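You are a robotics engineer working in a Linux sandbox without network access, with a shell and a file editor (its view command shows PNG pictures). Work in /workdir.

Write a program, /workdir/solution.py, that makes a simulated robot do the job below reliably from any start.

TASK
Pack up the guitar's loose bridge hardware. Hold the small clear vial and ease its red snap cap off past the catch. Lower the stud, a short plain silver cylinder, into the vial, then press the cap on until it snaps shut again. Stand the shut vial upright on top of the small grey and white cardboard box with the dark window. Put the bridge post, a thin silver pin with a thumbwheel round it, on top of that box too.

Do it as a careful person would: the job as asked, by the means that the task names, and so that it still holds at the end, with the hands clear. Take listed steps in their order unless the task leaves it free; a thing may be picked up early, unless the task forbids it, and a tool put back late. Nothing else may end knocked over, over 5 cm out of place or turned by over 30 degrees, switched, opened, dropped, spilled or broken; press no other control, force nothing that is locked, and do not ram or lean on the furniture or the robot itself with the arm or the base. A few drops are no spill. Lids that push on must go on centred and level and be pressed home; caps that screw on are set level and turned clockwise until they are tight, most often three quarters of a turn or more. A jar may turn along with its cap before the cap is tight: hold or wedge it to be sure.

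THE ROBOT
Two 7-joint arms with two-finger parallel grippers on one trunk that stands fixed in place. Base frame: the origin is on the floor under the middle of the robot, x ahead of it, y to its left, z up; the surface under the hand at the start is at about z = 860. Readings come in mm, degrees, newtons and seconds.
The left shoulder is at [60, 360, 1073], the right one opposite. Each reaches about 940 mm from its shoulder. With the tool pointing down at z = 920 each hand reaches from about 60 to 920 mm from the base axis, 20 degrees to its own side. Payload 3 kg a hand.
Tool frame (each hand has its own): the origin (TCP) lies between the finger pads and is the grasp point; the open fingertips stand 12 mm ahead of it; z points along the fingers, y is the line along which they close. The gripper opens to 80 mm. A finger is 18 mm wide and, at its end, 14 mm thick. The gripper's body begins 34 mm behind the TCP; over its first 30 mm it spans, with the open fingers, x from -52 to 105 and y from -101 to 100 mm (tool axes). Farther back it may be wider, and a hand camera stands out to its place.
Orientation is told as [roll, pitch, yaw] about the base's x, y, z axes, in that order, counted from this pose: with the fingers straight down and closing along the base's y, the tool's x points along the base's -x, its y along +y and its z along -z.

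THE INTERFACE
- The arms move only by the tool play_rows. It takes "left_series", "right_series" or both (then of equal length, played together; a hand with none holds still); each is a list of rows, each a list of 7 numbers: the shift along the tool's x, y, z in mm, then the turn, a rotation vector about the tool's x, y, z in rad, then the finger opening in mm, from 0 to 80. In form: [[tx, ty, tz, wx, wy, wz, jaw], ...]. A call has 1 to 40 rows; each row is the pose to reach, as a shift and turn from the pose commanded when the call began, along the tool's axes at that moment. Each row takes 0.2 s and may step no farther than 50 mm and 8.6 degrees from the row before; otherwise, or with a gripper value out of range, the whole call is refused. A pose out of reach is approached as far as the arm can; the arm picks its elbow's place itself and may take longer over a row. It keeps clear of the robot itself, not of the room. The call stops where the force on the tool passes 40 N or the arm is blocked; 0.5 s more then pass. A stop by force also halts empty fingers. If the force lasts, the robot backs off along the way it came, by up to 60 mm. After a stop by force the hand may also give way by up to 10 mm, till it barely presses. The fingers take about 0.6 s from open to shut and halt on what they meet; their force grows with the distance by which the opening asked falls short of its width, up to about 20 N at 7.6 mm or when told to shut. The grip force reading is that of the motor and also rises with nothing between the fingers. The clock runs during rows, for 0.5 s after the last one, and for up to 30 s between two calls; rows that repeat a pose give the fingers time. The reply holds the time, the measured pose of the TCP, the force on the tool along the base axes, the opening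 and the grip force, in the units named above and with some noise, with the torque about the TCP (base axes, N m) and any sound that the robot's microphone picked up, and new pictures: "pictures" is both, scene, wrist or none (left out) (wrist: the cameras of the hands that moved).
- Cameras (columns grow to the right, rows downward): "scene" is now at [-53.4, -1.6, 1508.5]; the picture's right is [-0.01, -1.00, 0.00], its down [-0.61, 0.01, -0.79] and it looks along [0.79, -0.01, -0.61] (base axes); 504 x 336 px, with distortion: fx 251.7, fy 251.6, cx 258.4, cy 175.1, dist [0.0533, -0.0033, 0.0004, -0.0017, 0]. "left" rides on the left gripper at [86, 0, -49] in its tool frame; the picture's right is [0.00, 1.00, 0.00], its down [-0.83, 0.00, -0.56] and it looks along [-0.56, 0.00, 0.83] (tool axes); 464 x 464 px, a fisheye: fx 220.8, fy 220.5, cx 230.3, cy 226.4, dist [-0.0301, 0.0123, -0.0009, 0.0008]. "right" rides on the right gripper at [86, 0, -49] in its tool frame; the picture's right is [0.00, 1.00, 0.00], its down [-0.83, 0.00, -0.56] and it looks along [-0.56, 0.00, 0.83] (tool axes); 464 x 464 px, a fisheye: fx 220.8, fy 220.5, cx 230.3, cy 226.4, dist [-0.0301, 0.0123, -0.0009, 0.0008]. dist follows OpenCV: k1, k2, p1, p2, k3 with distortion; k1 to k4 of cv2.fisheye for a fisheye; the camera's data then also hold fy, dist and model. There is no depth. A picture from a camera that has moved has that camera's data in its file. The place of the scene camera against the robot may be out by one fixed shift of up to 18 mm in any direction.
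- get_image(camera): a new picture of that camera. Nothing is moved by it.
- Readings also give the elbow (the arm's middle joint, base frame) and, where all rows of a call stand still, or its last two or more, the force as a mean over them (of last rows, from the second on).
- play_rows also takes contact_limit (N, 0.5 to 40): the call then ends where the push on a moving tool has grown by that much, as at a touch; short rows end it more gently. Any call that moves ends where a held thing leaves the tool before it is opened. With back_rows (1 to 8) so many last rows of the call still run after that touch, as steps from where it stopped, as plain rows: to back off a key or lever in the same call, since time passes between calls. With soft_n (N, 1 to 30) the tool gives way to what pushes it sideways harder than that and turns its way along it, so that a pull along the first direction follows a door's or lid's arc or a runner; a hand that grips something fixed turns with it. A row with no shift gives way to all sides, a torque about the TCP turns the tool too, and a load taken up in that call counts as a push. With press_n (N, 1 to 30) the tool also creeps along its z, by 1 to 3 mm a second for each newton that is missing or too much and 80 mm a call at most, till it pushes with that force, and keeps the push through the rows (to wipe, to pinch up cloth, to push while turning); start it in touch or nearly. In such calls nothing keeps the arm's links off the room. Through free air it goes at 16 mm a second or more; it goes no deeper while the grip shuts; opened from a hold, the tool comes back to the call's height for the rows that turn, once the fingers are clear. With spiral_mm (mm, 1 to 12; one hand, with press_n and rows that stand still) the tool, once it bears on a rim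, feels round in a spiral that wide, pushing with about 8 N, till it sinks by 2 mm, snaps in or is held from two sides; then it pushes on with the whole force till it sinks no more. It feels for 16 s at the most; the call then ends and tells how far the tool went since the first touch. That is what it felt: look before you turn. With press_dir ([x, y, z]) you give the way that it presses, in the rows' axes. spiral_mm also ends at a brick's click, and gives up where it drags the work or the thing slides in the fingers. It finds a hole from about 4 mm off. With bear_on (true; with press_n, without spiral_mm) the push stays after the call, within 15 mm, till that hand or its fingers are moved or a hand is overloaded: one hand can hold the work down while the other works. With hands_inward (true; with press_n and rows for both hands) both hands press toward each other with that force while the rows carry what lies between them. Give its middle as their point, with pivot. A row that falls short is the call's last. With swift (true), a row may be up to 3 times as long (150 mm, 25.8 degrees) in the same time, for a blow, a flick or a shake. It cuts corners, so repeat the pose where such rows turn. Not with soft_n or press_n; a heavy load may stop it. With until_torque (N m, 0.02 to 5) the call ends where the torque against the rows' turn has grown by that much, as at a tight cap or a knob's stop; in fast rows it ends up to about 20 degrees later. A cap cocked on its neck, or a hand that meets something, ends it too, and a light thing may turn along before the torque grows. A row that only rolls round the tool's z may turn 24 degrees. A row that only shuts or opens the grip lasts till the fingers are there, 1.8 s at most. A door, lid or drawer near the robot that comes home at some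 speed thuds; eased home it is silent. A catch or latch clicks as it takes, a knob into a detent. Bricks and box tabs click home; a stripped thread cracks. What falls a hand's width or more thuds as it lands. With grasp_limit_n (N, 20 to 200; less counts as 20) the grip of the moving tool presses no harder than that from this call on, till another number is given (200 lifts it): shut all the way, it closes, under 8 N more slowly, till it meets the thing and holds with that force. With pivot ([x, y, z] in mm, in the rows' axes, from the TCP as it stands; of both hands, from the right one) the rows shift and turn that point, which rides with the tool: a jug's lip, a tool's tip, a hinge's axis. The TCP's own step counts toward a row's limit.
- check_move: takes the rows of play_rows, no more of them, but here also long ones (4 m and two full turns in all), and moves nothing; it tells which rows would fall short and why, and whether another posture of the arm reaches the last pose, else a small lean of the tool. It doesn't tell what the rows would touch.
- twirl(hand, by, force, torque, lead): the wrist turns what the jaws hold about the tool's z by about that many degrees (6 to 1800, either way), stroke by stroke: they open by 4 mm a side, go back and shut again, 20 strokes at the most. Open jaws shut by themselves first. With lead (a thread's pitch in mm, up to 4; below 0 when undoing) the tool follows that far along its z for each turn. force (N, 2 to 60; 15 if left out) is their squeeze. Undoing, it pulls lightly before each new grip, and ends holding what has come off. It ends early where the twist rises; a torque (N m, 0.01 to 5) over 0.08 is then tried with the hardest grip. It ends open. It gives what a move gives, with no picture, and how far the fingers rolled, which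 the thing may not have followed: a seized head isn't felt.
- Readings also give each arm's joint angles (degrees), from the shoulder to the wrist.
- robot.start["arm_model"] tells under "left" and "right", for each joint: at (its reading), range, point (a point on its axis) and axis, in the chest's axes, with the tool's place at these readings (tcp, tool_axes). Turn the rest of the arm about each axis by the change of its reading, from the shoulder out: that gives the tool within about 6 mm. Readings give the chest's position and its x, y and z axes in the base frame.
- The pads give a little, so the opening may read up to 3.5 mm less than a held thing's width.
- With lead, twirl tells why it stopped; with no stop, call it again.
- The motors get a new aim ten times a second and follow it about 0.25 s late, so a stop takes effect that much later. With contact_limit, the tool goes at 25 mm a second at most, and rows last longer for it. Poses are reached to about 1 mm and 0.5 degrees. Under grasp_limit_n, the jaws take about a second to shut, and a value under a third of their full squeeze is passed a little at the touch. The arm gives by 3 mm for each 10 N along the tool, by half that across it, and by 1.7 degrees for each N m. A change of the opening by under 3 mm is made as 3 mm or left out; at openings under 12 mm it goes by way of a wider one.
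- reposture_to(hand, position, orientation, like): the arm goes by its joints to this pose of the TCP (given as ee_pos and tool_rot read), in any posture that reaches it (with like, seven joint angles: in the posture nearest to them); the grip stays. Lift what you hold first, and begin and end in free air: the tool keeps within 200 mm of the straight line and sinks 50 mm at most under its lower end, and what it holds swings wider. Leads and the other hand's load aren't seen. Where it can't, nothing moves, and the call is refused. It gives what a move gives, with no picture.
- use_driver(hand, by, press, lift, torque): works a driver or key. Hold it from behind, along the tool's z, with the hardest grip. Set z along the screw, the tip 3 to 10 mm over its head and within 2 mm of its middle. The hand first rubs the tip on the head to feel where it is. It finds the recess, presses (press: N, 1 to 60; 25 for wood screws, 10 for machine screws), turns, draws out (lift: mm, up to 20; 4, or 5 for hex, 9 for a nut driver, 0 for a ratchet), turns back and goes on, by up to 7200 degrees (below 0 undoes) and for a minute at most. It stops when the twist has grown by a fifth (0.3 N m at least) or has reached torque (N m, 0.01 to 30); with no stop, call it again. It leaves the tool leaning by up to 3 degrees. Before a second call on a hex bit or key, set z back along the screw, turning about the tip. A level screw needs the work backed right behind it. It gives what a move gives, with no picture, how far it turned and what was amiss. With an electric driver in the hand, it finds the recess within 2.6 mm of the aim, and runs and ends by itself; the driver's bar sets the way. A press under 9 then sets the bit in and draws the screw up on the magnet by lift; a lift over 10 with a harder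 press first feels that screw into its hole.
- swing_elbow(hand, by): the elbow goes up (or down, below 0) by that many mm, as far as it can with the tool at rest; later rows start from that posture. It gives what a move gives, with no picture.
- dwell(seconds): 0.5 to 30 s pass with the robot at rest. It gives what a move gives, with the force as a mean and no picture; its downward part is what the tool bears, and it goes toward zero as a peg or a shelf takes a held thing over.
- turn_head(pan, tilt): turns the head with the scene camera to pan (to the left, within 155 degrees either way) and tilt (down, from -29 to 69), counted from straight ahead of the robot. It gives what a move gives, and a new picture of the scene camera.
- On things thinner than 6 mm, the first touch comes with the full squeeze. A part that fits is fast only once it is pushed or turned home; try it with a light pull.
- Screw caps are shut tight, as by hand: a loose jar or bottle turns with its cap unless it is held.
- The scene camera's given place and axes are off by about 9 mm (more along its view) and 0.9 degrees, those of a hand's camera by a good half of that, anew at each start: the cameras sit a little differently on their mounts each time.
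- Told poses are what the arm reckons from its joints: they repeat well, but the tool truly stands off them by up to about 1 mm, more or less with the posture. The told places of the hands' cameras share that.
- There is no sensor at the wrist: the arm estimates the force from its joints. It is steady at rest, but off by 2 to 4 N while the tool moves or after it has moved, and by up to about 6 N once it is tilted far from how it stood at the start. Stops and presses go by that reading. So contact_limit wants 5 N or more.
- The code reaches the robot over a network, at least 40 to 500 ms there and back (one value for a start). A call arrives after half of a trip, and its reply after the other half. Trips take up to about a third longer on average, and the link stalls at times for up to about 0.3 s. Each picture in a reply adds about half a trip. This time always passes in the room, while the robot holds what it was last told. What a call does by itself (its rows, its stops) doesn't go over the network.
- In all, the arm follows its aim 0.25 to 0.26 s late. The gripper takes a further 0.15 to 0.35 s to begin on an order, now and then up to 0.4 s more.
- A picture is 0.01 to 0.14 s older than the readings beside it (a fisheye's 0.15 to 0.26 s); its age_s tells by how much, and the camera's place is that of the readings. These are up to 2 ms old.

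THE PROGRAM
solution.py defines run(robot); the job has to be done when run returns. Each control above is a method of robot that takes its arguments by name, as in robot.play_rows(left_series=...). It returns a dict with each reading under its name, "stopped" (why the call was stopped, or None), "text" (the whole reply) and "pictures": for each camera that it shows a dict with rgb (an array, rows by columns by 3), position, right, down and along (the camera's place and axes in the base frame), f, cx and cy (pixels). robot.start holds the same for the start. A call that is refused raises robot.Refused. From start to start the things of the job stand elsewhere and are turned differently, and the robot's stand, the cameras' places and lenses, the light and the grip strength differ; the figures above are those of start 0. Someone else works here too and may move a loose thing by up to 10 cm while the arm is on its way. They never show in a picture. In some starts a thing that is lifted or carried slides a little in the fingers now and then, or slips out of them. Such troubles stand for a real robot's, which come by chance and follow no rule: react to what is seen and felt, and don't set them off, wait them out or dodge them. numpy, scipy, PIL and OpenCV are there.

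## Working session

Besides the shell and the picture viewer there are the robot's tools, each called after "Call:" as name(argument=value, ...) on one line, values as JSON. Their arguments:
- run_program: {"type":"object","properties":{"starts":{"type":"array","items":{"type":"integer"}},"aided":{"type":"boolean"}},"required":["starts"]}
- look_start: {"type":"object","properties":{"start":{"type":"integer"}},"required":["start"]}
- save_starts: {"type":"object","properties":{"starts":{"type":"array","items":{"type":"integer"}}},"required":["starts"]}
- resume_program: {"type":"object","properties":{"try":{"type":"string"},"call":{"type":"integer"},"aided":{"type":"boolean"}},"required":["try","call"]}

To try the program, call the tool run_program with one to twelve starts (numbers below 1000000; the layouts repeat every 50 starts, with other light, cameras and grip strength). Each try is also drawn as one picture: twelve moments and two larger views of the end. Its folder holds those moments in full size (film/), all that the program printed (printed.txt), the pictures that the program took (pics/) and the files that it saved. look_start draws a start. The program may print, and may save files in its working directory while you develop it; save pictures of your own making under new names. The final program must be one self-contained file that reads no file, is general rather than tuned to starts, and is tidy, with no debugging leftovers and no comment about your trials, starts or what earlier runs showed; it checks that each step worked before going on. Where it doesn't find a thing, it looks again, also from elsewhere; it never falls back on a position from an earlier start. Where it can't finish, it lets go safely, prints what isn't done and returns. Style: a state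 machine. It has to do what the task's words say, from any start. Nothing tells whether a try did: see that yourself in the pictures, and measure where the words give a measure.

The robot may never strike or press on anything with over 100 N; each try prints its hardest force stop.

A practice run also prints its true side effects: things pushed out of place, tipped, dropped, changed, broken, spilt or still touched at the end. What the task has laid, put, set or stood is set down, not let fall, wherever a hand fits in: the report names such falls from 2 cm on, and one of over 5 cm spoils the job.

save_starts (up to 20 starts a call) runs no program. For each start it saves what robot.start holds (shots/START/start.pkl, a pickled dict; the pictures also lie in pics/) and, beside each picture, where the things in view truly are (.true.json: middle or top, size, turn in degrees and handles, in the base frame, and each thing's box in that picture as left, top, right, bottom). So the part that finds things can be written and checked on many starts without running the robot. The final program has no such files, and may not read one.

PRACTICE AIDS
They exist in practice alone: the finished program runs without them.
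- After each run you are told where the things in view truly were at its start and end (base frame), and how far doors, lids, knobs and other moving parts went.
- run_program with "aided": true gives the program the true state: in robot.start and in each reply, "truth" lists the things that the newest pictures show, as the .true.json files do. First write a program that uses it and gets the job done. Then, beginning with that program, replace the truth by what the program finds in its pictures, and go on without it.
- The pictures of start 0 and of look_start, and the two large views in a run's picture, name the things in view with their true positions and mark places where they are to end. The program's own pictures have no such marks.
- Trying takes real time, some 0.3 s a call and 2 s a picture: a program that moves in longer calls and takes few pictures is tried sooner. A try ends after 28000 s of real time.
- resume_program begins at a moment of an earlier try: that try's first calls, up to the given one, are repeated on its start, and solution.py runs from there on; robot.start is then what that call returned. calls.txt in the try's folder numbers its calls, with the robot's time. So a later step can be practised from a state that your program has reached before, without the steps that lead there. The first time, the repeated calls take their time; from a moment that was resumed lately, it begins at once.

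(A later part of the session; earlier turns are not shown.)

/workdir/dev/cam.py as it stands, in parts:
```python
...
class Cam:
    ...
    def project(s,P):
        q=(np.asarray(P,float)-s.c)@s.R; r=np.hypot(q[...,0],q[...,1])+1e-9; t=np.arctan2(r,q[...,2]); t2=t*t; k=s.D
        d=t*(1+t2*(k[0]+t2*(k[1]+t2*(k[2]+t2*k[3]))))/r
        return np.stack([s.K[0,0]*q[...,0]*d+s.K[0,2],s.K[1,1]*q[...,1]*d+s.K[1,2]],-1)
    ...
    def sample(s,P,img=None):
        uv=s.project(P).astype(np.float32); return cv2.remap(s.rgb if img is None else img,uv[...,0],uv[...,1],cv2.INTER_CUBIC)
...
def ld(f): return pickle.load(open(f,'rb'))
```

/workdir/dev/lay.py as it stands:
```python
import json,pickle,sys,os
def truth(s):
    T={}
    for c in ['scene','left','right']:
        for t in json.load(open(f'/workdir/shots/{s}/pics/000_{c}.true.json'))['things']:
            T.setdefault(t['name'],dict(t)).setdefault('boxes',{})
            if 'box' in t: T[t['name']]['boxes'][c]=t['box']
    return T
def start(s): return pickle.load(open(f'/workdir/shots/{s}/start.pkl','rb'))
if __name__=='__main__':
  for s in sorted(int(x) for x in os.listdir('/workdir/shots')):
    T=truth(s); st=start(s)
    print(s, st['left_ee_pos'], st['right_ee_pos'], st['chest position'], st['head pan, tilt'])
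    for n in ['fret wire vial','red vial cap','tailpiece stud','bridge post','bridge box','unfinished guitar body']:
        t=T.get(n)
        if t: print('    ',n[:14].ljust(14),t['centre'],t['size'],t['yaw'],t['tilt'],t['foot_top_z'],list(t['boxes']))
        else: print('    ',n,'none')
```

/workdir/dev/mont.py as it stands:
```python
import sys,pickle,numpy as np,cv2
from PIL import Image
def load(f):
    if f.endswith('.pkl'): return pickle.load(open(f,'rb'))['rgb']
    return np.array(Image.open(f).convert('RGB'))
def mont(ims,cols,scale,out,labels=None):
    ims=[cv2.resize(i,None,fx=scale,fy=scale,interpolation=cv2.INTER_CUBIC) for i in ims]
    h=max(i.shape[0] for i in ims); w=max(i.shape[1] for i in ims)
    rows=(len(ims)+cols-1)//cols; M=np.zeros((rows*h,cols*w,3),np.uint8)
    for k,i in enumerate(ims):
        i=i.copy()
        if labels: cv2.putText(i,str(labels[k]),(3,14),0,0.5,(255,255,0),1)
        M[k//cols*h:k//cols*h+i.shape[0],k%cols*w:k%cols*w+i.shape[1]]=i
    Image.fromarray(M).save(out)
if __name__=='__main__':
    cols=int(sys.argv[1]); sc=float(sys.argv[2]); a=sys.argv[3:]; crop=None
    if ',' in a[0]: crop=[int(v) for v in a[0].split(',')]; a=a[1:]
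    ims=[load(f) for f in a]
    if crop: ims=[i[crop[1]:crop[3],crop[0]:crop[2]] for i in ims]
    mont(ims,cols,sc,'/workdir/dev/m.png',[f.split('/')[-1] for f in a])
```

```bash
cd /workdir; python3 - <<'E'
import sys,glob; sys.path.insert(0,'dev')
from cam import *
from PIL import Image
out=[]
for f in ['008_start1/*calL0','008_start3/*calR3','008_start4/*calL3','008_start5/*calR3','008_start6/*calL2','003_start0/l_shut']:
    p=ld(glob.glob('runs/'+f+'.pkl')[0]); c=Cam(p)
    print((p['R'].T@(c.c-p['p'])).round(2),(p['R'].T@c.R[:,2]).round(3),p['f'],p['cx'],p['cy'],p['gap'])
    y,z=np.meshgrid(np.arange(-70,70,.1),np.arange(20,-5,-.1)*1.0)
    P=p['p']+np.stack([np.full_like(y,9),y,z-3],-1)@p['R'].T
    im=c.sample(P); im=np.clip((im/255.)**.6*255,0,255).astype(np.uint8)
    for k in range(0,1400,100): im[:8,k]=(255,255,0)
    for k in range(50,250,60): im[k,:20]=(255,255,0); im[k,690:710]=(255,255,0)
    out.append(im)
Image.fromarray(np.vstack(out)).save('dev/m.png')
E
```

```text
[ 85.5   0.5 -48.7] [-0.563 -0.001  0.826] 220.8 230.3 226.4 80.1
[ 87.11  -0.33 -48.94] [-0.562  0.     0.827] 220.8 230.3 226.4 79.9
[ 86.73   0.21 -48.74] [-0.563 -0.     0.827] 220.8 230.3 226.4 79.9
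[ 86.28   1.2  -49.1 ] [-0.563 -0.002  0.827] 220.8 230.3 226.4 80.0
[ 8.647e+01 -7.000e-02 -4.887e+01] [-0.563 -0.001  0.826] 220.8 230.3 226.4 80.0
[ 85.38   0.2  -48.45] [-0.563 -0.     0.826] 220.8 230.3 226.4 0.0
```

View /workdir/dev/m.png

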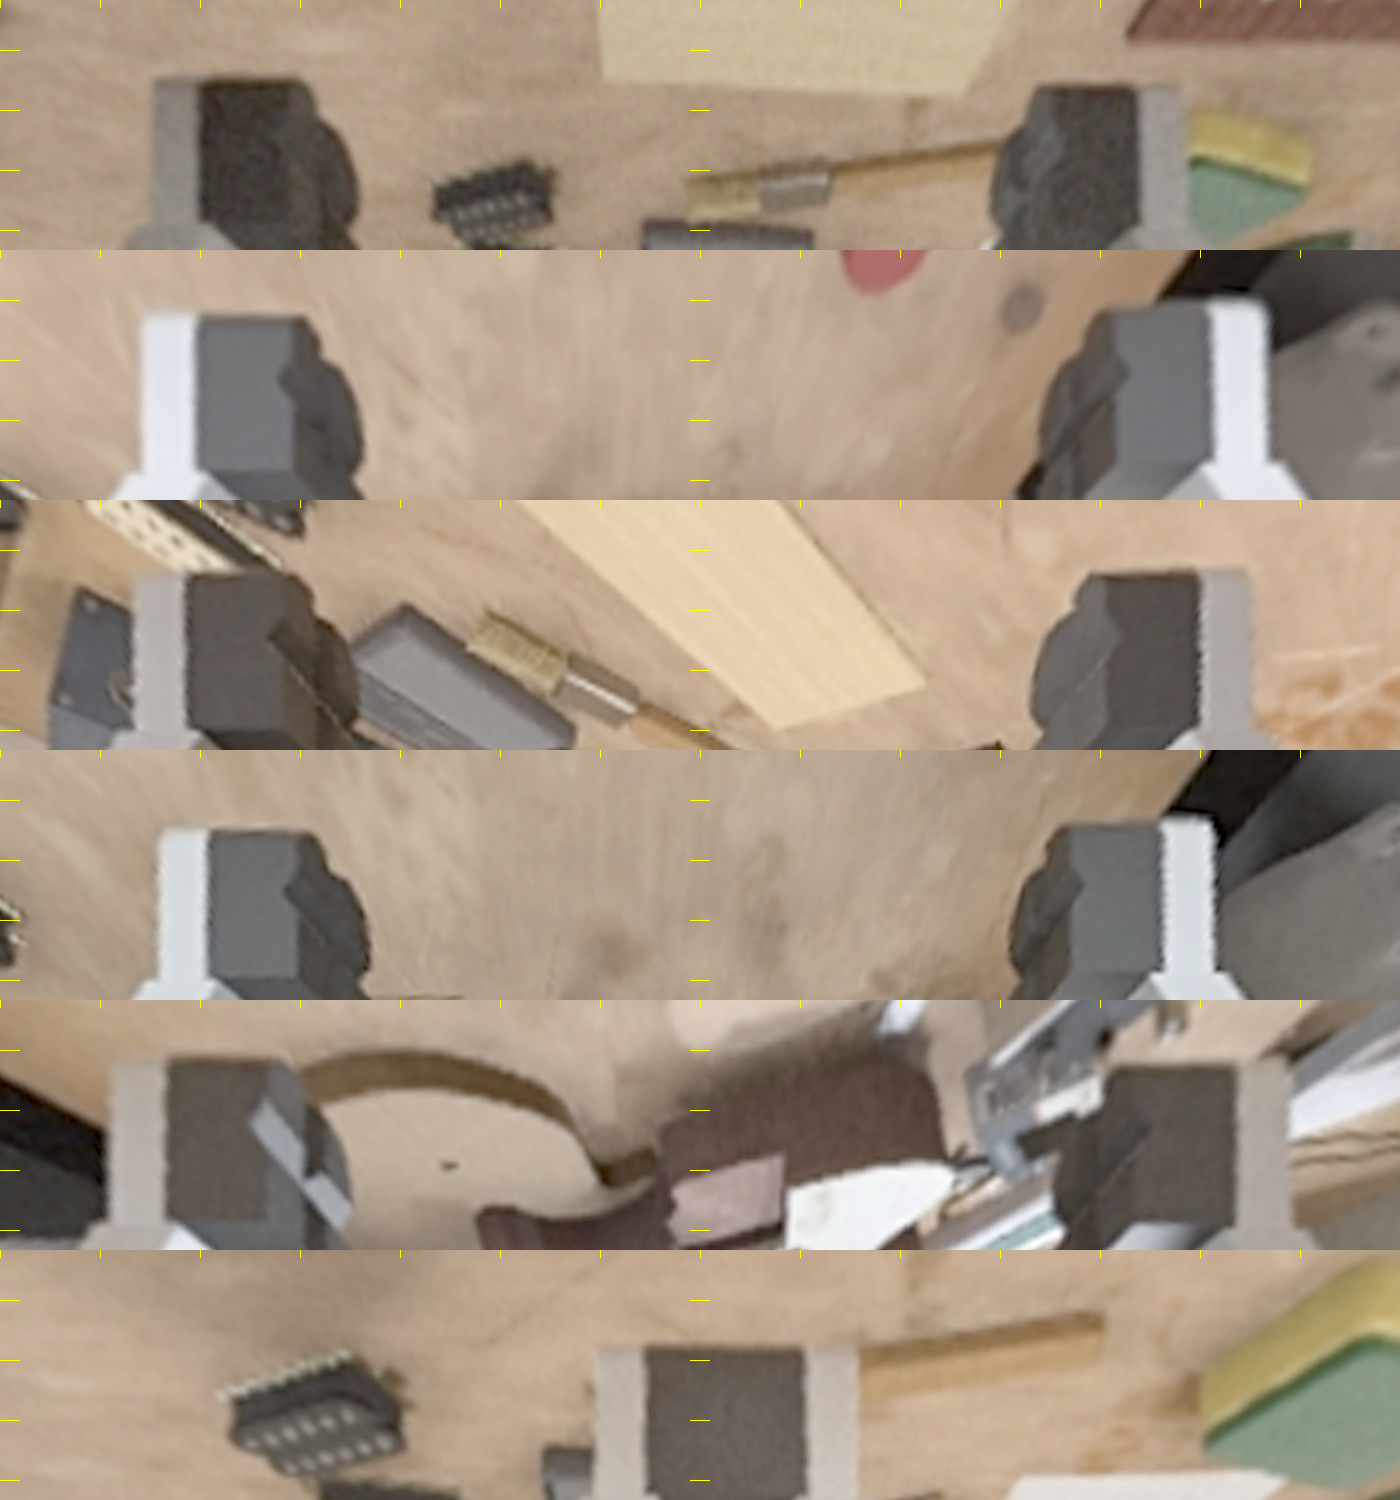

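```bash
cd /workdir; python3 - <<'E'
import sys,glob; sys.path.insert(0,'dev')
from cam import *
from mont import mont
ims=[];lab=[]
for s in range(1,7):
    fs=sorted(glob.glob(f'runs/008_start{s}/*.pkl'))
    def pick(t,i=0): return [f for f in fs if f.endswith('_'+t+'.pkl')][i]
    for t,i,n in [('calR0',0,'tailpiece stud'),('calR1',0,'tailpiece stud'),('calR2',0,'tailpiece stud'),('high_stud',0,'tailpiece stud'),('over_stud',0,'tailpiece stud'),('calL0',0,'bridge post'),('calL3',0,'bridge post'),('high_post',0,'bridge post'),('over_post',0,'bridge post'),('post_set',0,'bridge post'),('over_post',-1,'bridge post'),('done',0,'bridge post')]:
        p=ld(pick(t,i)); c=Cam(p); T=[x for x in p['truth'] if x['name']==n]
        if not T: ims.append(np.zeros((64,64,3),np.uint8)); lab.append(''); continue
        uv=c.project(T[0]['centre']); ims.append(cv2.getRectSubPix(c.rgb,(64,64),tuple(map(float,uv)))); lab.append(t)
mont(ims,12,2.2,'dev/m.png',lab)
fs=sorted(glob.glob('runs/008_start3/*.pkl'))
for f in fs[::3]:
    p=ld(f); c=Cam(p); print(p['hand'],(p['R'].T@(c.c-p['p'])).round(1),end=' ')
E
```

```text
left [ 86.    0.9 -48.6] left [ 85.2   0.6 -48.7] right [ 86.3  -1.  -49.4] right [ 86.9  -0.8 -49.6] left [ 86.1   0.1 -49.7] right [ 87.1  -0.8 -49.5] right [ 85.8  -0.9 -49.4] left [ 86.2   0.1 -49.9] right [ 86.8  -0.5 -49.2] right [ 87.2  -0.5 -49.2] left [ 85.6   0.6 -48.7] left [ 86.5   0.6 -48.9] right [ 85.4  -1.  -49.4] right [ 85.1   0.2 -49.6] 
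```

View /workdir/dev/m.png

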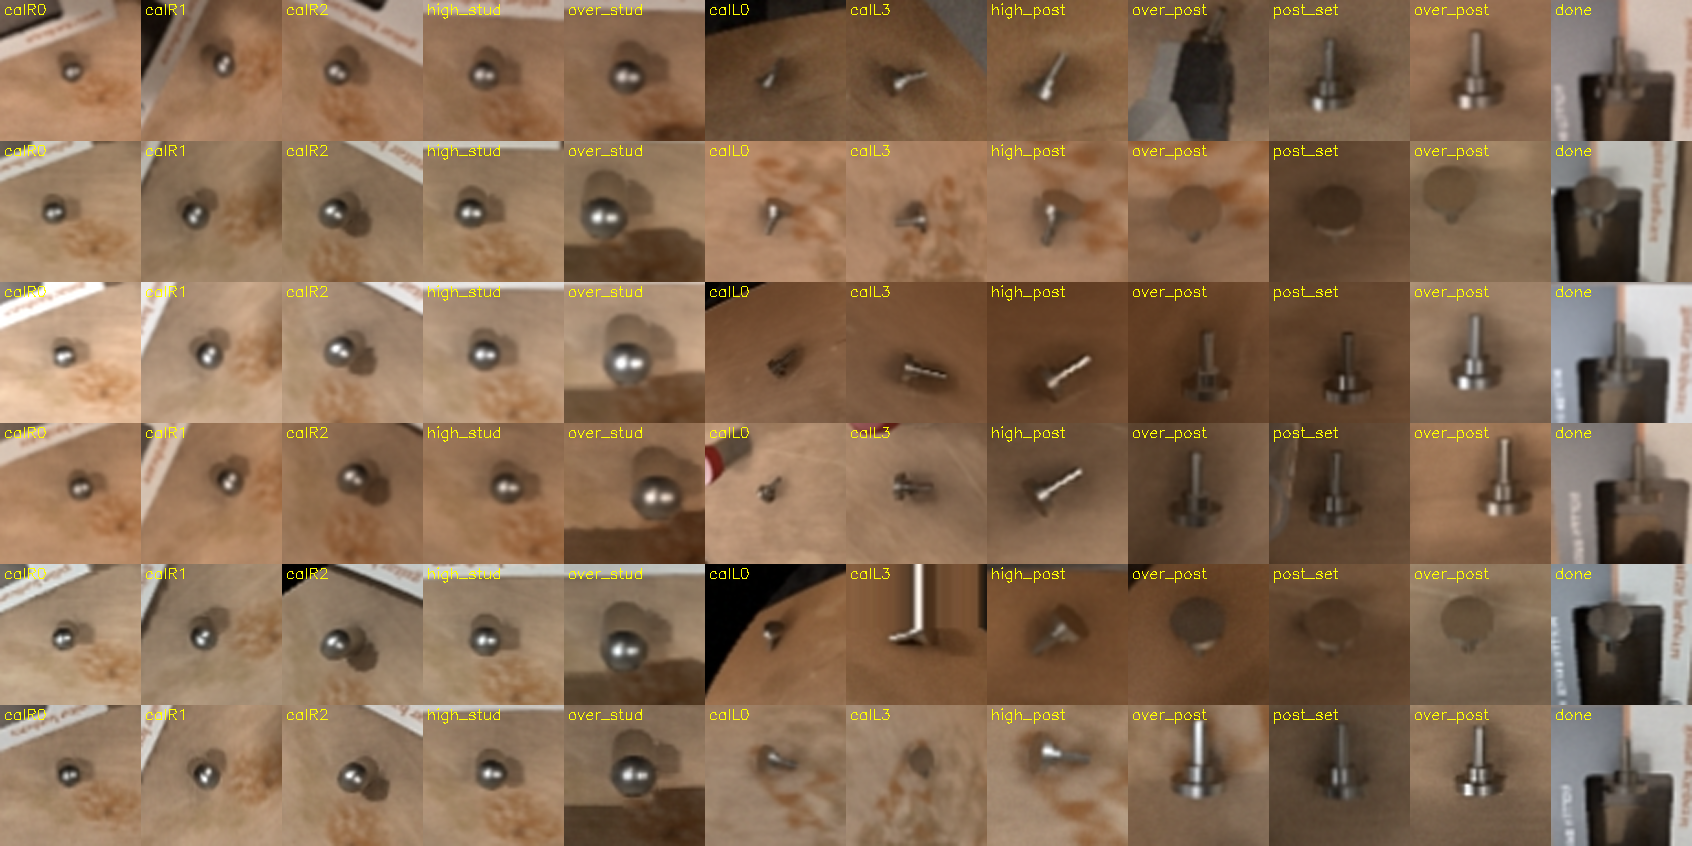

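```bash
cd /workdir; ls; ls dev; cat dev/base.py; echo ------; cat solution.py; echo -----; cat dev/cam.py; cat dev/mont.py
```

```text
dev
pics
runs
shots
solution.py
start0
__pycache__
base.py
cal.py
cam.py
lay.py
m.png
mont.py
v_left.png
v_right.png
v_scene.png
import math, pickle
import numpy as np, cv2
from scipy.spatial.transform import Rotation as Rot
DOWN=np.diag([-1.,1.,-1.])
def rpy(r,p,y): return Rot.from_euler('xyz',[r,p,y],degrees=True).as_matrix()@DOWN
def to_rpy(R): return Rot.from_matrix(R@DOWN).as_euler('xyz',degrees=True)
def frame(z,x):
    z=np.array(z,float); z/=np.linalg.norm(z); x=np.array(x,float); x-=z*(x@z); x/=np.linalg.norm(x)
    return np.column_stack([x,np.cross(z,x),z])
class Arm:
    def __init__(s,bot,name):
        s.bot=bot; s.name=name; s.sync(); s.jaw=bot.last[name+'_finger_gap']
    def meas(s):
        r=s.bot.last; return np.array(r[s.name+'_ee_pos'],float), rpy(*r[s.name+'_tool_rot'])
    def sync(s): s.p,s.R=s.meas()
    def rows(s,p,R,jaw,step=40,turn=7,n=None):
        d=s.R.T@(np.array(p,float)-s.p); w=Rot.from_matrix(s.R.T@R).as_rotvec()
        if n is None: n=max(1,math.ceil(np.linalg.norm(d)/step),math.ceil(np.degrees(np.linalg.norm(w))/turn))
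        return [[*(d*k/n),*(w*k/n),jaw] for k in range(1,n+1)]
    def move(s,p=None,R=None,jaw=None,step=40,turn=7,hold=1,quiet=False,**kw):
        p=s.p if p is None else np.array(p,float); R=s.R if R is None else R; jaw=s.jaw if jaw is None else jaw
        while True:
            rows=s.rows(p,R,jaw,step,turn)
            last=len(rows)+hold<=40
            rows=rows+[rows[-1]]*hold if last else rows[:30]
            r=s.bot.call('play_rows',**{s.name+'_series':[[float(v) for v in x] for x in rows]},**kw)
            s.jaw=jaw
            e=rows[-1]; s.p=s.p+s.R@np.array(e[:3]); s.R=s.R@Rot.from_rotvec(e[3:6]).as_matrix()
            mp,mR=s.meas()
            if not quiet: print(s.name,'t',r['t'],'cmd',s.p.round(1),'err',(mp-s.p).round(1),np.degrees(Rot.from_matrix(mR@s.R.T).as_rotvec()).round(1),'F',r[s.name+'_wrist_force'],'T',r[s.name+'_torque'],'gap',r[s.name+'_finger_gap'],r[s.name+'_gripper_force'],'stop',r['stopped'],extra(r))
            if r['stopped'] or np.linalg.norm(mp-s.p)>12 or 'press_n' in kw or 'soft_n' in kw: s.sync(); return r
            if last: return r
    def check(s,p,R):
        return s.bot.robot.check_move(**{s.name+'_series':[[float(v) for v in x] for x in s.rows(p,R,s.jaw,n=1)]})
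    def look(s,tag=None):
        r=s.bot.call('get_image',camera=s.name); pic=dict(r['pictures'][s.name]); pic['p'],pic['R']=s.meas(); pic['gap']=s.bot.last[s.name+'_finger_gap']; pic['truth']=r.get('truth'); pic['hand']=s.name
        if tag: pickle.dump(pic,open(f'{tag}.pkl','wb'))
        return pic
KNOWN=('t:','left_','right_','chest','head pan','left joints','right joints')
def extra(r): return ' | '.join(l for l in r['text'].split('\n') if not l.startswith(KNOWN))
class Bot:
    def __init__(s,robot):
        s.robot=robot; s.last=dict(robot.start); s.T={}; s.note(robot.start); s.L=Arm(s,'left'); s.Rr=Arm(s,'right')
    def note(s,r):
        t=r.get('truth')
        if t:
            for x in (t['things'] if isinstance(t,dict) else t): s.T[x['name']]=x
    def call(s,f,**kw):
        r=getattr(s.robot,f)(**kw); s.last.update(r); s.note(r); return r
------
import sys; sys.path.insert(0,'/workdir/dev')
from base import *
class End(Exception): pass
def run(robot):
    try: go(robot)
    except End as e: print('END',e)
def go(robot):
    b=Bot(robot); L,R=b.L,b.Rr
    c=lambda n:np.array(b.T[n]['centre'])
    N={'cap':'red vial cap','vial':'fret wire vial','stud':'tailpiece stud','post':'bridge post','box':'bridge box'}
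    cnt=[0]; seen={}
    def look(A,tag,*held):
        pic=A.look(f'{cnt[0]:02d}_{tag}'); cnt[0]+=1
        s=tag
        for k,n in N.items():
            t=b.T.get(n)
            if t is None: continue
            now=(t['centre'],t['yaw'],t['tilt'])
            if k in held: s+=f"  [{k} in hand {(pic['R'].T@(np.array(t['centre'])-pic['p'])).round(1)} yaw {t['yaw']} tilt {t['tilt']}]"
            elif seen.get(k)!=now: s+=f'  {k} {now}'
            seen[k]=now
        print(round(b.last['t']),s,'gap',pic['gap'])
    def mv(A,*a,**k):
        r=A.move(*a,quiet=True,**k)
        if extra(r): print('      ',A.name,r['t'],A.p.round(1),extra(r)[:100])
        if r['stopped'] and 'left the tool' in r['stopped']:
            b.call('dwell',seconds=2); A.move(A.p+[0,0,40],quiet=True); look(A,'lost'); raise End('slip')
        return r
    def fresh(A,k,z,R_,jaw,off=lambda:0):
        for i in range(3):
            p=c(N[k])+off(); mv(A,[p[0],p[1],z],R_(),jaw=jaw); look(A,'over_'+k)
            if np.linalg.norm(c(N[k])+off()-p)<2: return p
    for i,(p,o) in enumerate([([520,380,1080],(0,0,0)),([640,330,1060],(0,15,-50)),([560,180,1020],(15,-10,-100)),([500,260,1040],(-15,0,40))]):
        mv(L,p,rpy(*o),jaw=80); look(L,f'calL{i}')
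    W=np.array([500,80,1010.]); RL=frame([0,-1,0],[0,0,-1])
    mv(L,[500,330,1100],rpy(0,0,0)); mv(L,W+[0,220,60],RL,jaw=50)
    for i,(p,o) in enumerate([([780,-230,1090],(0,0,0)),([760,-300,1060],(-15,0,-50)),([760,-120,1050],(0,-15,60)),([600,0,1060],(10,10,100))]):
        mv(R,p,rpy(*o),jaw=80); look(R,f'calR{i}')
    p=fresh(R,'cap',960,lambda:rpy(0,0,90),45)
    mv(R,[p[0],p[1],909],step=20); look(R,'at_cap'); mv(R,jaw=0,hold=2); look(R,'grip_cap','cap')
    mv(R,R.p+[0,0,40],step=20); mv(R,W+[0,0,35],step=20); look(R,'vial_up','cap')
    mv(L,W+[0,100,0]); mv(L,W,step=20); mv(L,jaw=0,hold=2); look(L,'vice','vial')
    mv(R,R.p+[0,0,15],step=1.5); mv(R,R.p+[0,0,30]); look(R,'open','cap')
    mv(L,W+[0,150,0]); look(L,'vice_back','vial')
    S=np.array([p[0],p[1]-20,0]); 
    if np.linalg.norm(S[:2]-c(N['post'])[:2])<50: S[0]-=70
    S[1]=min(S[1],90)
    mv(R,S+[0,0,882]); look(R,'cap_low','cap'); mv(R,S+[0,0,866],step=2,contact_limit=5); mv(R,jaw=40,hold=2); mv(R,S+[0,0,1030])
    mv(R,c(N['stud'])+[0,0,150],rpy(0,0,22),jaw=80); look(R,'high_stud')
    p=fresh(R,'stud',940,lambda:rpy(0,0,22),30)
    mv(R,[p[0],p[1],881],step=20,contact_limit=8); mv(R,jaw=0,hold=2); look(R,'grip_stud','stud')
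    mv(R,R.p+[0,0,100],step=25); look(R,'stud_up','stud')
    mv(R,[600,-30,1000],rpy(0,0,90),step=25); mv(R,[520,30,1080],step=25); mv(L,W); mv(R,W+[0,0,60]); look(R,'stud_over','stud'); look(L,'vice2','vial')
    mv(R,W+[0,0,30],step=3,contact_limit=5); mv(R,R.p+[0,0,1]); mv(R,jaw=22,hold=3); mv(R,W+[0,0,70],jaw=40); look(R,'stud_in')
    mv(L,W+[0,170,0])
    p=fresh(R,'cap',925,lambda:rpy(0,0,90),45)
    mv(R,[p[0],p[1],873.5],step=20); mv(R,jaw=0,hold=2); look(R,'grip_cap2','cap')
    mv(R,R.p+[0,0,40],step=20); mv(R,W+[0,0,60],step=25); mv(L,W); look(R,'cap_over','cap'); look(L,'vice3','vial')
    mv(R,W+[0,0,40]); mv(R,W+[0,0,26],step=1.5); mv(R,W+[0,0,35])
    mv(L,jaw=50,hold=2); mv(L,W+[0,150,0]); look(R,'shut','cap'); mv(L,[500,300,1100],rpy(0,0,0))
    def bx():
        t=b.T[N['box']]; a=math.radians(t['yaw']); return c(N['box'])*[1,1,0],np.array([math.cos(a),math.sin(a),0]),t['yaw']
    B,u,y=bx()
    mv(R,B+u*38+[0,0,1020],rpy(0,0,y+90),step=25); look(R,'over_box','cap'); B,u,y=bx()
    mv(R,B+u*38+[0,0,952],step=25); mv(R,B+u*38+[0,0,930],step=2,contact_limit=5); mv(R,jaw=40,hold=2); mv(R,R.p+[0,0,70]); look(R,'vial_set')
    mv(R,[600,-250,1100])
    def ax():
        a=math.radians(b.T[N['post']]['yaw']); return np.array([math.cos(a),math.sin(a),0])
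    def yaw(lo): return (b.T[N['post']]['yaw']-lo)%180+lo
    p=c(N['post']); mv(L,[p[0]+60,p[1],990],jaw=80); look(L,'high_post')
    p=fresh(L,'post',930,lambda:rpy(0,0,yaw(-120)),30,lambda:-ax()*6)
    mv(L,[p[0],p[1],873.5],step=20); mv(L,jaw=0,hold=2); look(L,'grip_post','post'); mv(L,L.p+[0,0,25],step=10); look(L,'post_up','post')
    mv(L,[520,100,895],rpy(0,0,0),step=20); look(L,'post_carried','post'); mv(L,[520,100,880]); mv(L,[520,100,868],step=1,contact_limit=5)
    mv(L,jaw=25,hold=3); mv(L,[520,100,930]); look(L,'post_set'); mv(L,[500,350,1050])
    mv(R,[520,100,1050],rpy(0,0,0),jaw=30)
    p=fresh(R,'post',930,lambda:rpy(0,0,yaw(-90)),30,lambda:-ax()*6)
    mv(R,[p[0],p[1],873.5],step=20); mv(R,jaw=0,hold=2); mv(R,R.p+[0,0,120],step=20); look(R,'post_up2','post')
    q=B-u*35
    mv(R,q+[0,0,1000],rpy(0,0,y),step=25); look(R,'post_over','post'); mv(R,q+[0,0,915],step=20); mv(R,q+[0,0,900],step=1,contact_limit=5); look(R,'post_down','post')
    mv(R,jaw=22,hold=3); mv(R,R.p+[0,0,90],step=15); b.call('dwell',seconds=3); look(R,'done')
-----
import numpy as np, cv2, pickle
class Cam:
    def __init__(s,pic):
        s.rgb=pic['rgb']; s.c=np.array(pic['position'],float); s.R=np.column_stack([pic['right'],pic['down'],pic['along']])
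        s.K=np.array([[pic['f'],0,pic['cx']],[0,pic['fy'],pic['cy']],[0,0,1.]]); s.D=np.array(pic['dist'],float)
    def project(s,P):
        q=(np.asarray(P,float)-s.c)@s.R; r=np.hypot(q[...,0],q[...,1])+1e-9; t=np.arctan2(r,q[...,2]); t2=t*t; k=s.D
        d=t*(1+t2*(k[0]+t2*(k[1]+t2*(k[2]+t2*k[3]))))/r
        return np.stack([s.K[0,0]*q[...,0]*d+s.K[0,2],s.K[1,1]*q[...,1]*d+s.K[1,2]],-1)
    def ray(s,uv):
        uv=np.asarray(uv,float); x=(uv[...,0]-s.K[0,2])/s.K[0,0]; y=(uv[...,1]-s.K[1,2])/s.K[1,1]; d=np.hypot(x,y)+1e-12; t=d.copy(); k=s.D
        for _ in range(8): t2=t*t; t=d/(1+t2*(k[0]+t2*(k[1]+t2*(k[2]+t2*k[3]))))
        return np.stack([x/d*np.sin(t),y/d*np.sin(t),np.cos(t)],-1)@s.R.T
    def sample(s,P,img=None):
        uv=s.project(P).astype(np.float32); return cv2.remap(s.rgb if img is None else img,uv[...,0],uv[...,1],cv2.INTER_CUBIC)
def tri(cs,uvs):
    A=0;b=0
    for c,uv in zip(cs,uvs):
        d=c.ray(uv); M=np.eye(3)-np.outer(d,d); A=A+M; b=b+M@c.c
    return np.linalg.solve(A,b)
def ld(f): return pickle.load(open(f,'rb'))
import sys,pickle,numpy as np,cv2
from PIL import Image
def load(f):
    if f.endswith('.pkl'): return pickle.load(open(f,'rb'))['rgb']
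    return np.array(Image.open(f).convert('RGB'))
def mont(ims,cols,scale,out,labels=None):
    ims=[cv2.resize(i,None,fx=scale,fy=scale,interpolation=cv2.INTER_CUBIC) for i in ims]
    h=max(i.shape[0] for i in ims); w=max(i.shape[1] for i in ims)
    rows=(len(ims)+cols-1)//cols; M=np.zeros((rows*h,cols*w,3),np.uint8)
    for k,i in enumerate(ims):
        i=i.copy()
        if labels: cv2.putText(i,str(labels[k]),(3,14),0,0.5,(255,255,0),1)
        M[k//cols*h:k//cols*h+i.shape[0],k%cols*w:k%cols*w+i.shape[1]]=i
    Image.fromarray(M).save(out)
if __name__=='__main__':
    cols=int(sys.argv[1]); sc=float(sys.argv[2]); a=sys.argv[3:]; crop=None
    if ',' in a[0]: crop=[int(v) for v in a[0].split(',')]; a=a[1:]
    ims=[load(f) for f in a]
    if crop: ims=[i[crop[1]:crop[3],crop[0]:crop[2]] for i in ims]
    mont(ims,cols,sc,'/workdir/dev/m.png',[f.split('/')[-1] for f in a])
```

View /workdir/start0/pics/000_scene.png

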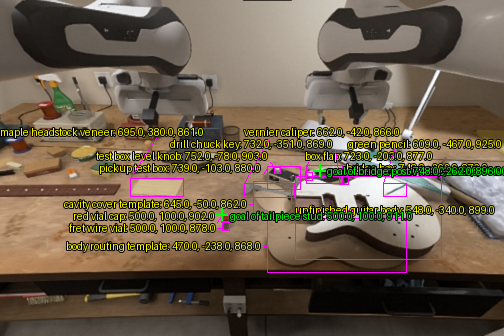

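```bash
cd /workdir; ls runs; ls runs/008_start2; cd dev; python3 mont.py 3 1.2 ../runs/008_start2/0[0-8]_*.pkl; python3 lay.py | head -70
```

```text
003_start0
004_start0
005_start0
006_start0
007_start0
008_start1
008_start2
008_start3
008_start4
008_start5
008_start6
00_calL0.pkl
01_calL1.pkl
02_calL2.pkl
03_calL3.pkl
04_calR0.pkl
05_calR1.pkl
06_calR2.pkl
07_calR3.pkl
08_over_cap.pkl
09_at_cap.pkl
10_grip_cap.pkl
11_vial_up.pkl
12_vice.pkl
13_open.pkl
14_vice_back.pkl
15_cap_low.pkl
16_high_stud.pkl
17_over_stud.pkl
18_grip_stud.pkl
19_stud_up.pkl
20_stud_over.pkl
21_vice2.pkl
22_stud_in.pkl
23_over_cap.pkl
24_grip_cap2.pkl
25_cap_over.pkl
26_vice3.pkl
27_shut.pkl
28_over_box.pkl
29_vial_set.pkl
30_high_post.pkl
31_over_post.pkl
32_grip_post.pkl
33_post_up.pkl
34_post_carried.pkl
35_post_set.pkl
36_over_post.pkl
37_over_post.pkl
38_over_post.pkl
39_post_up2.pkl
40_post_over.pkl
41_post_down.pkl
42_done.pkl
calls.txt
film
film.png
pics
printed.txt
solution.py
0 [545.9, 222.6, 1197.5] [590.3, -222.0, 1195.2] [-0.1, 0.0, 1073.0] [-0.8, 37.9]
     fret wire vial [500.0, 100.0, 878.0] [25.0, 23.0, 36.0] -90.0 0 [860.0, 895.0] ['scene', 'left', 'right']
     red vial cap   [500.0, 100.0, 902.0] [25.0, 23.0, 12.0] -90.0 0 [896.0, 908.0] ['scene', 'left', 'right']
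     tailpiece stud [797.0, -210.0, 868.0] [14.0, 14.0, 16.0] -90.0 0 [860.0, 876.0] ['left', 'right']
     bridge post    [601.0, 375.0, 867.0] [21.0, 15.0, 15.0] 117.0 5 [858.0, 876.0] ['left', 'right']
     bridge box     [748.0, -262.0, 876.0] [126.0, 60.0, 33.0] -68.0 0 [860.0, 893.0] ['scene', 'left', 'right']
     unfinished gui [548.0, -340.0, 899.0] [424.0, 318.0, 48.0] -95.0 0 [875.0, 923.0] ['scene', 'left', 'right']
1 [544.7, 239.0, 1152.0] [613.2, -273.1, 1210.3] [0.1, 0.0, 1073.0] [3.1, 37.0]
     fret wire vial [550.0, 150.0, 878.0] [25.0, 23.0, 36.0] -90.0 0 [860.0, 895.0] ['scene', 'left', 'right']
     red vial cap   [550.0, 150.0, 902.0] [25.0, 23.0, 12.0] -90.0 0 [896.0, 908.0] ['scene', 'left', 'right']
     tailpiece stud [847.0, -160.0, 868.0] [14.0, 14.0, 16.0] -90.0 0 [860.0, 876.0] ['left', 'right']
     bridge post    [432.0, 259.0, 867.0] [21.0, 15.0, 15.0] 150.0 5 [858.0, 876.0] ['left', 'right']
     bridge box     [798.0, -212.0, 876.0] [126.0, 60.0, 33.0] -68.0 0 [860.0, 893.0] ['scene', 'left', 'right']
     unfinished gui [598.0, -290.0, 899.0] [424.0, 318.0, 48.0] -95.0 0 [875.0, 923.0] ['scene', 'left', 'right']
2 [506.0, 211.0, 1211.5] [524.4, -187.4, 1162.7] [-0.2, 0.1, 1073.0] [11.2, 33.7]
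     fret wire vial [500.0, 100.0, 878.0] [25.0, 23.0, 36.0] -90.0 0 [860.0, 895.0] ['scene', 'left', 'right']
     red vial cap   [500.0, 100.0, 902.0] [25.0, 23.0, 12.0] -90.0 0 [896.0, 908.0] ['scene', 'left', 'right']
     tailpiece stud [797.0, -210.0, 868.0] [14.0, 14.0, 16.0] -90.0 0 [860.0, 876.0] ['left', 'right']
     bridge post    [457.0, 403.0, 867.0] [21.0, 15.0, 15.0] -20.0 5 [858.0, 876.0] ['scene', 'left', 'right']
     bridge box     [748.0, -262.0, 876.0] [126.0, 60.0, 33.0] -68.0 0 [860.0, 893.0] ['scene', 'left', 'right']
     unfinished gui [548.0, -340.0, 899.0] [424.0, 318.0, 48.0] -95.0 0 [875.0, 923.0] ['scene', 'left', 'right']
3 [562.6, 233.0, 1178.4] [472.6, -293.1, 1200.2] [0.1, 0.1, 1073.1] [-0.9, 45.5]
     fret wire vial [500.0, 100.0, 878.0] [25.0, 23.0, 36.0] -90.0 0 [860.0, 895.0] ['left', 'right']
     red vial cap   [500.0, 100.0, 902.0] [25.0, 23.0, 12.0] -90.0 0 [896.0, 908.0] ['scene', 'left', 'right']
     tailpiece stud [797.0, -210.0, 868.0] [14.0, 14.0, 16.0] -90.0 0 [860.0, 876.0] ['left']
     bridge post    [409.0, 160.0, 867.0] [21.0, 15.0, 15.0] 121.0 5 [858.0, 876.0] ['left', 'right']
     bridge box     [748.0, -262.0, 876.0] [126.0, 60.0, 33.0] -68.0 0 [860.0, 893.0] ['scene', 'left', 'right']
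     unfinished gui [548.0, -340.0, 899.0] [424.0, 318.0, 48.0] -95.0 0 [875.0, 923.0] ['scene', 'left', 'right']
4 [474.9, 203.6, 1151.3] [492.3, -204.4, 1157.9] [-0.0, -0.1, 1073.0] [0.9, 34.9]
     fret wire vial [500.0, 100.0, 878.0] [25.0, 23.0, 36.0] -90.0 0 [860.0, 895.0] ['left', 'right']
     red vial cap   [500.0, 100.0, 902.0] [25.0, 23.0, 12.0] -90.0 0 [896.0, 908.0] ['scene', 'left', 'right']
     tailpiece stud [797.0, -210.0, 868.0] [14.0, 14.0, 16.0] -90.0 0 [860.0, 876.0] ['left', 'right']
     bridge post    [537.0, 123.0, 867.0] [21.0, 15.0, 15.0] 122.0 5 [858.0, 876.0] ['left', 'right']
     bridge box     [748.0, -262.0, 876.0] [126.0, 60.0, 33.0] -68.0 0 [860.0, 893.0] ['scene', 'left', 'right']
     unfinished gui [548.0, -340.0, 899.0] [424.0, 318.0, 48.0] -95.0 0 [875.0, 923.0] ['scene', 'left', 'right']
5 [576.0, 186.6, 1153.1] [443.1, -305.7, 1191.0] [0.1, 0.1, 1072.9] [-18.3, 45.5]
     fret wire vial [500.0, 50.0, 878.0] [25.0, 23.0, 36.0] -90.0 0 [860.0, 895.0] ['scene', 'left', 'right']
     red vial cap   [500.0, 50.0, 902.0] [25.0, 23.0, 12.0] -90.0 0 [896.0, 908.0] ['scene', 'left', 'right']
     tailpiece stud [797.0, -260.0, 868.0] [14.0, 14.0, 16.0] -90.0 0 [860.0, 876.0] ['left']
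     bridge post    [373.0, 117.0, 867.0] [21.0, 15.0, 15.0] -47.0 5 [858.0, 876.0] ['scene', 'left', 'right']
     bridge box     [748.0, -312.0, 876.0] [126.0, 60.0, 33.0] -68.0 0 [860.0, 893.0] ['scene', 'left', 'right']
     unfinished gui [548.0, -390.0, 899.0] [424.0, 318.0, 48.0] -95.0 0 [875.0, 923.0] ['scene', 'left', 'right']
6 [627.7, 200.5, 1187.9] [541.0, -187.9, 1158.5] [0.1, 0.1, 1073.1] [-5.7, 36.7]
     fret wire vial [500.0, 100.0, 878.0] [25.0, 23.0, 36.0] -90.0 0 [860.0, 895.0] ['left', 'right']
     red vial cap   [500.0, 100.0, 902.0] [25.0, 23.0, 12.0] -90.0 0 [896.0, 908.0] ['scene', 'left', 'right']
     tailpiece stud [797.0, -210.0, 868.0] [14.0, 14.0, 16.0] -90.0 0 [860.0, 876.0] ['left', 'right']
     bridge post    [433.0, 407.0, 867.0] [21.0, 15.0, 15.0] 81.0 5 [858.0, 876.0] ['left', 'right']
     bridge box     [748.0, -262.0, 876.0] [126.0, 60.0, 33.0] -68.0 0 [860.0, 893.0] ['scene', 'left', 'right']
     unfinished gui [548.0, -340.0, 899.0] [424.0, 318.0, 48.0] -95.0 0 [875.0, 923.0] ['scene', 'left', 'right']
7 [529.4, 152.3, 1114.6] [620.6, -319.3, 1196.0] [-0.1, 0.1, 1072.9] [-13.2, 36.9]
     fret wire vial [500.0, 100.0, 878.0] [25.0, 23.0, 36.0] -90.0 0 [860.0, 895.0] ['left', 'right']
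     red vial cap   [500.0, 100.0, 902.0] [25.0, 23.0, 12.0] -90.0 0 [896.0, 908.0] ['scene', 'left', 'right']
     tailpiece stud [797.0, -210.0, 868.0] [14.0, 14.0, 16.0] -90.0 0 [860.0, 876.0] ['left', 'right']
     bridge post    [505.0, 236.0, 867.0] [21.0, 15.0, 15.0] 14.0 5 [858.0, 876.0] ['left', 'right']
     bridge box     [748.0, -262.0, 876.0] [126.0, 60.0, 33.0] -68.0 0 [860.0, 893.0] ['scene', 'left', 'right']
     unfinished gui [548.0, -340.0, 899.0] [424.0, 318.0, 48.0] -95.0 0 [875.0, 923.0] ['scene', 'left', 'right']
8 [651.5, 176.8, 1195.3] [486.3, -242.5, 1131.5] [0.2, 0.0, 1072.9] [2.3, 47.5]
     fret wire vial [500.0, 50.0, 878.0] [25.0, 23.0, 36.0] -90.0 0 [860.0, 895.0] ['scene', 'left', 'right']
     red vial cap   [500.0, 50.0, 902.0] [25.0, 23.0, 12.0] -90.0 0 [896.0, 908.0] ['scene', 'left', 'right']
     tailpiece stud [797.0, -260.0, 868.0] [14.0, 14.0, 16.0] -90.0 0 [860.0, 876.0] ['left', 'right']
     bridge post    [462.0, 355.0, 867.0] [21.0, 15.0, 15.0] -48.0 5 [858.0, 876.0] ['left', 'right']
     bridge box     [748.0, -312.0, 876.0] [126.0, 60.0, 33.0] -68.0 0 [860.0, 893.0] ['scene', 'left', 'right']
     unfinished gui [548.0, -390.0, 899.0] [424.0, 318.0, 48.0] -95.0 0 [875.0, 923.0] ['scene', 'left', 'right']
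9 [511.7, 186.0, 1176.4] [565.0, -282.4, 1116.5] [-0.1, 0.1, 1073.1] [0.5, 53.0]
     fret wire vial [500.0, 50.0, 878.0] [25.0, 23.0, 36.0] -90.0 0 [860.0, 895.0] ['left', 'right']
     red vial cap   [500.0, 50.0, 902.0] [25.0, 23.0, 12.0] -90.0 0 [896.0, 908.0] ['scene', 'left', 'right']
     tailpiece stud [797.0, -260.0, 868.0] [14.0, 14.0, 16.0] -90.0 0 [860.0, 876.0] ['left', 'right']
     bridge post    [410.0, 231.0, 867.0] [21.0, 15.0, 15.0] -42.0 5 [858.0, 876.0] ['left']
     bridge box     [748.0, -312.0, 876.0] [126.0, 60.0, 33.0] -68.0 0 [860.0, 893.0] ['scene', 'left', 'right']
     unfinished gui [548.0, -390.0, 899.0] [424.0, 318.0, 48.0] -95.0 0 [875.0, 923.0] ['scene', 'left', 'right']Traceback (most recent call last):
  File "/workdir/dev/lay.py", line 16, in <module>
    if t: print('    ',n[:14].ljust(14),t['centre'],t['size'],t['yaw'],t['tilt'],t['foot_top_z'],list(t['boxes']))
          ~~~~~^^^^^^^^^^^^^^^^^^^^^^^^^^^^^^^^^^^^^^^^^^^^^^^^^^^^^^^^^^^^^^^^^^^^^^^^^^^^^^^^^^^^^^^^^^^^^^^^^^^
BrokenPipeError: [Errno 32] Broken pipe
```

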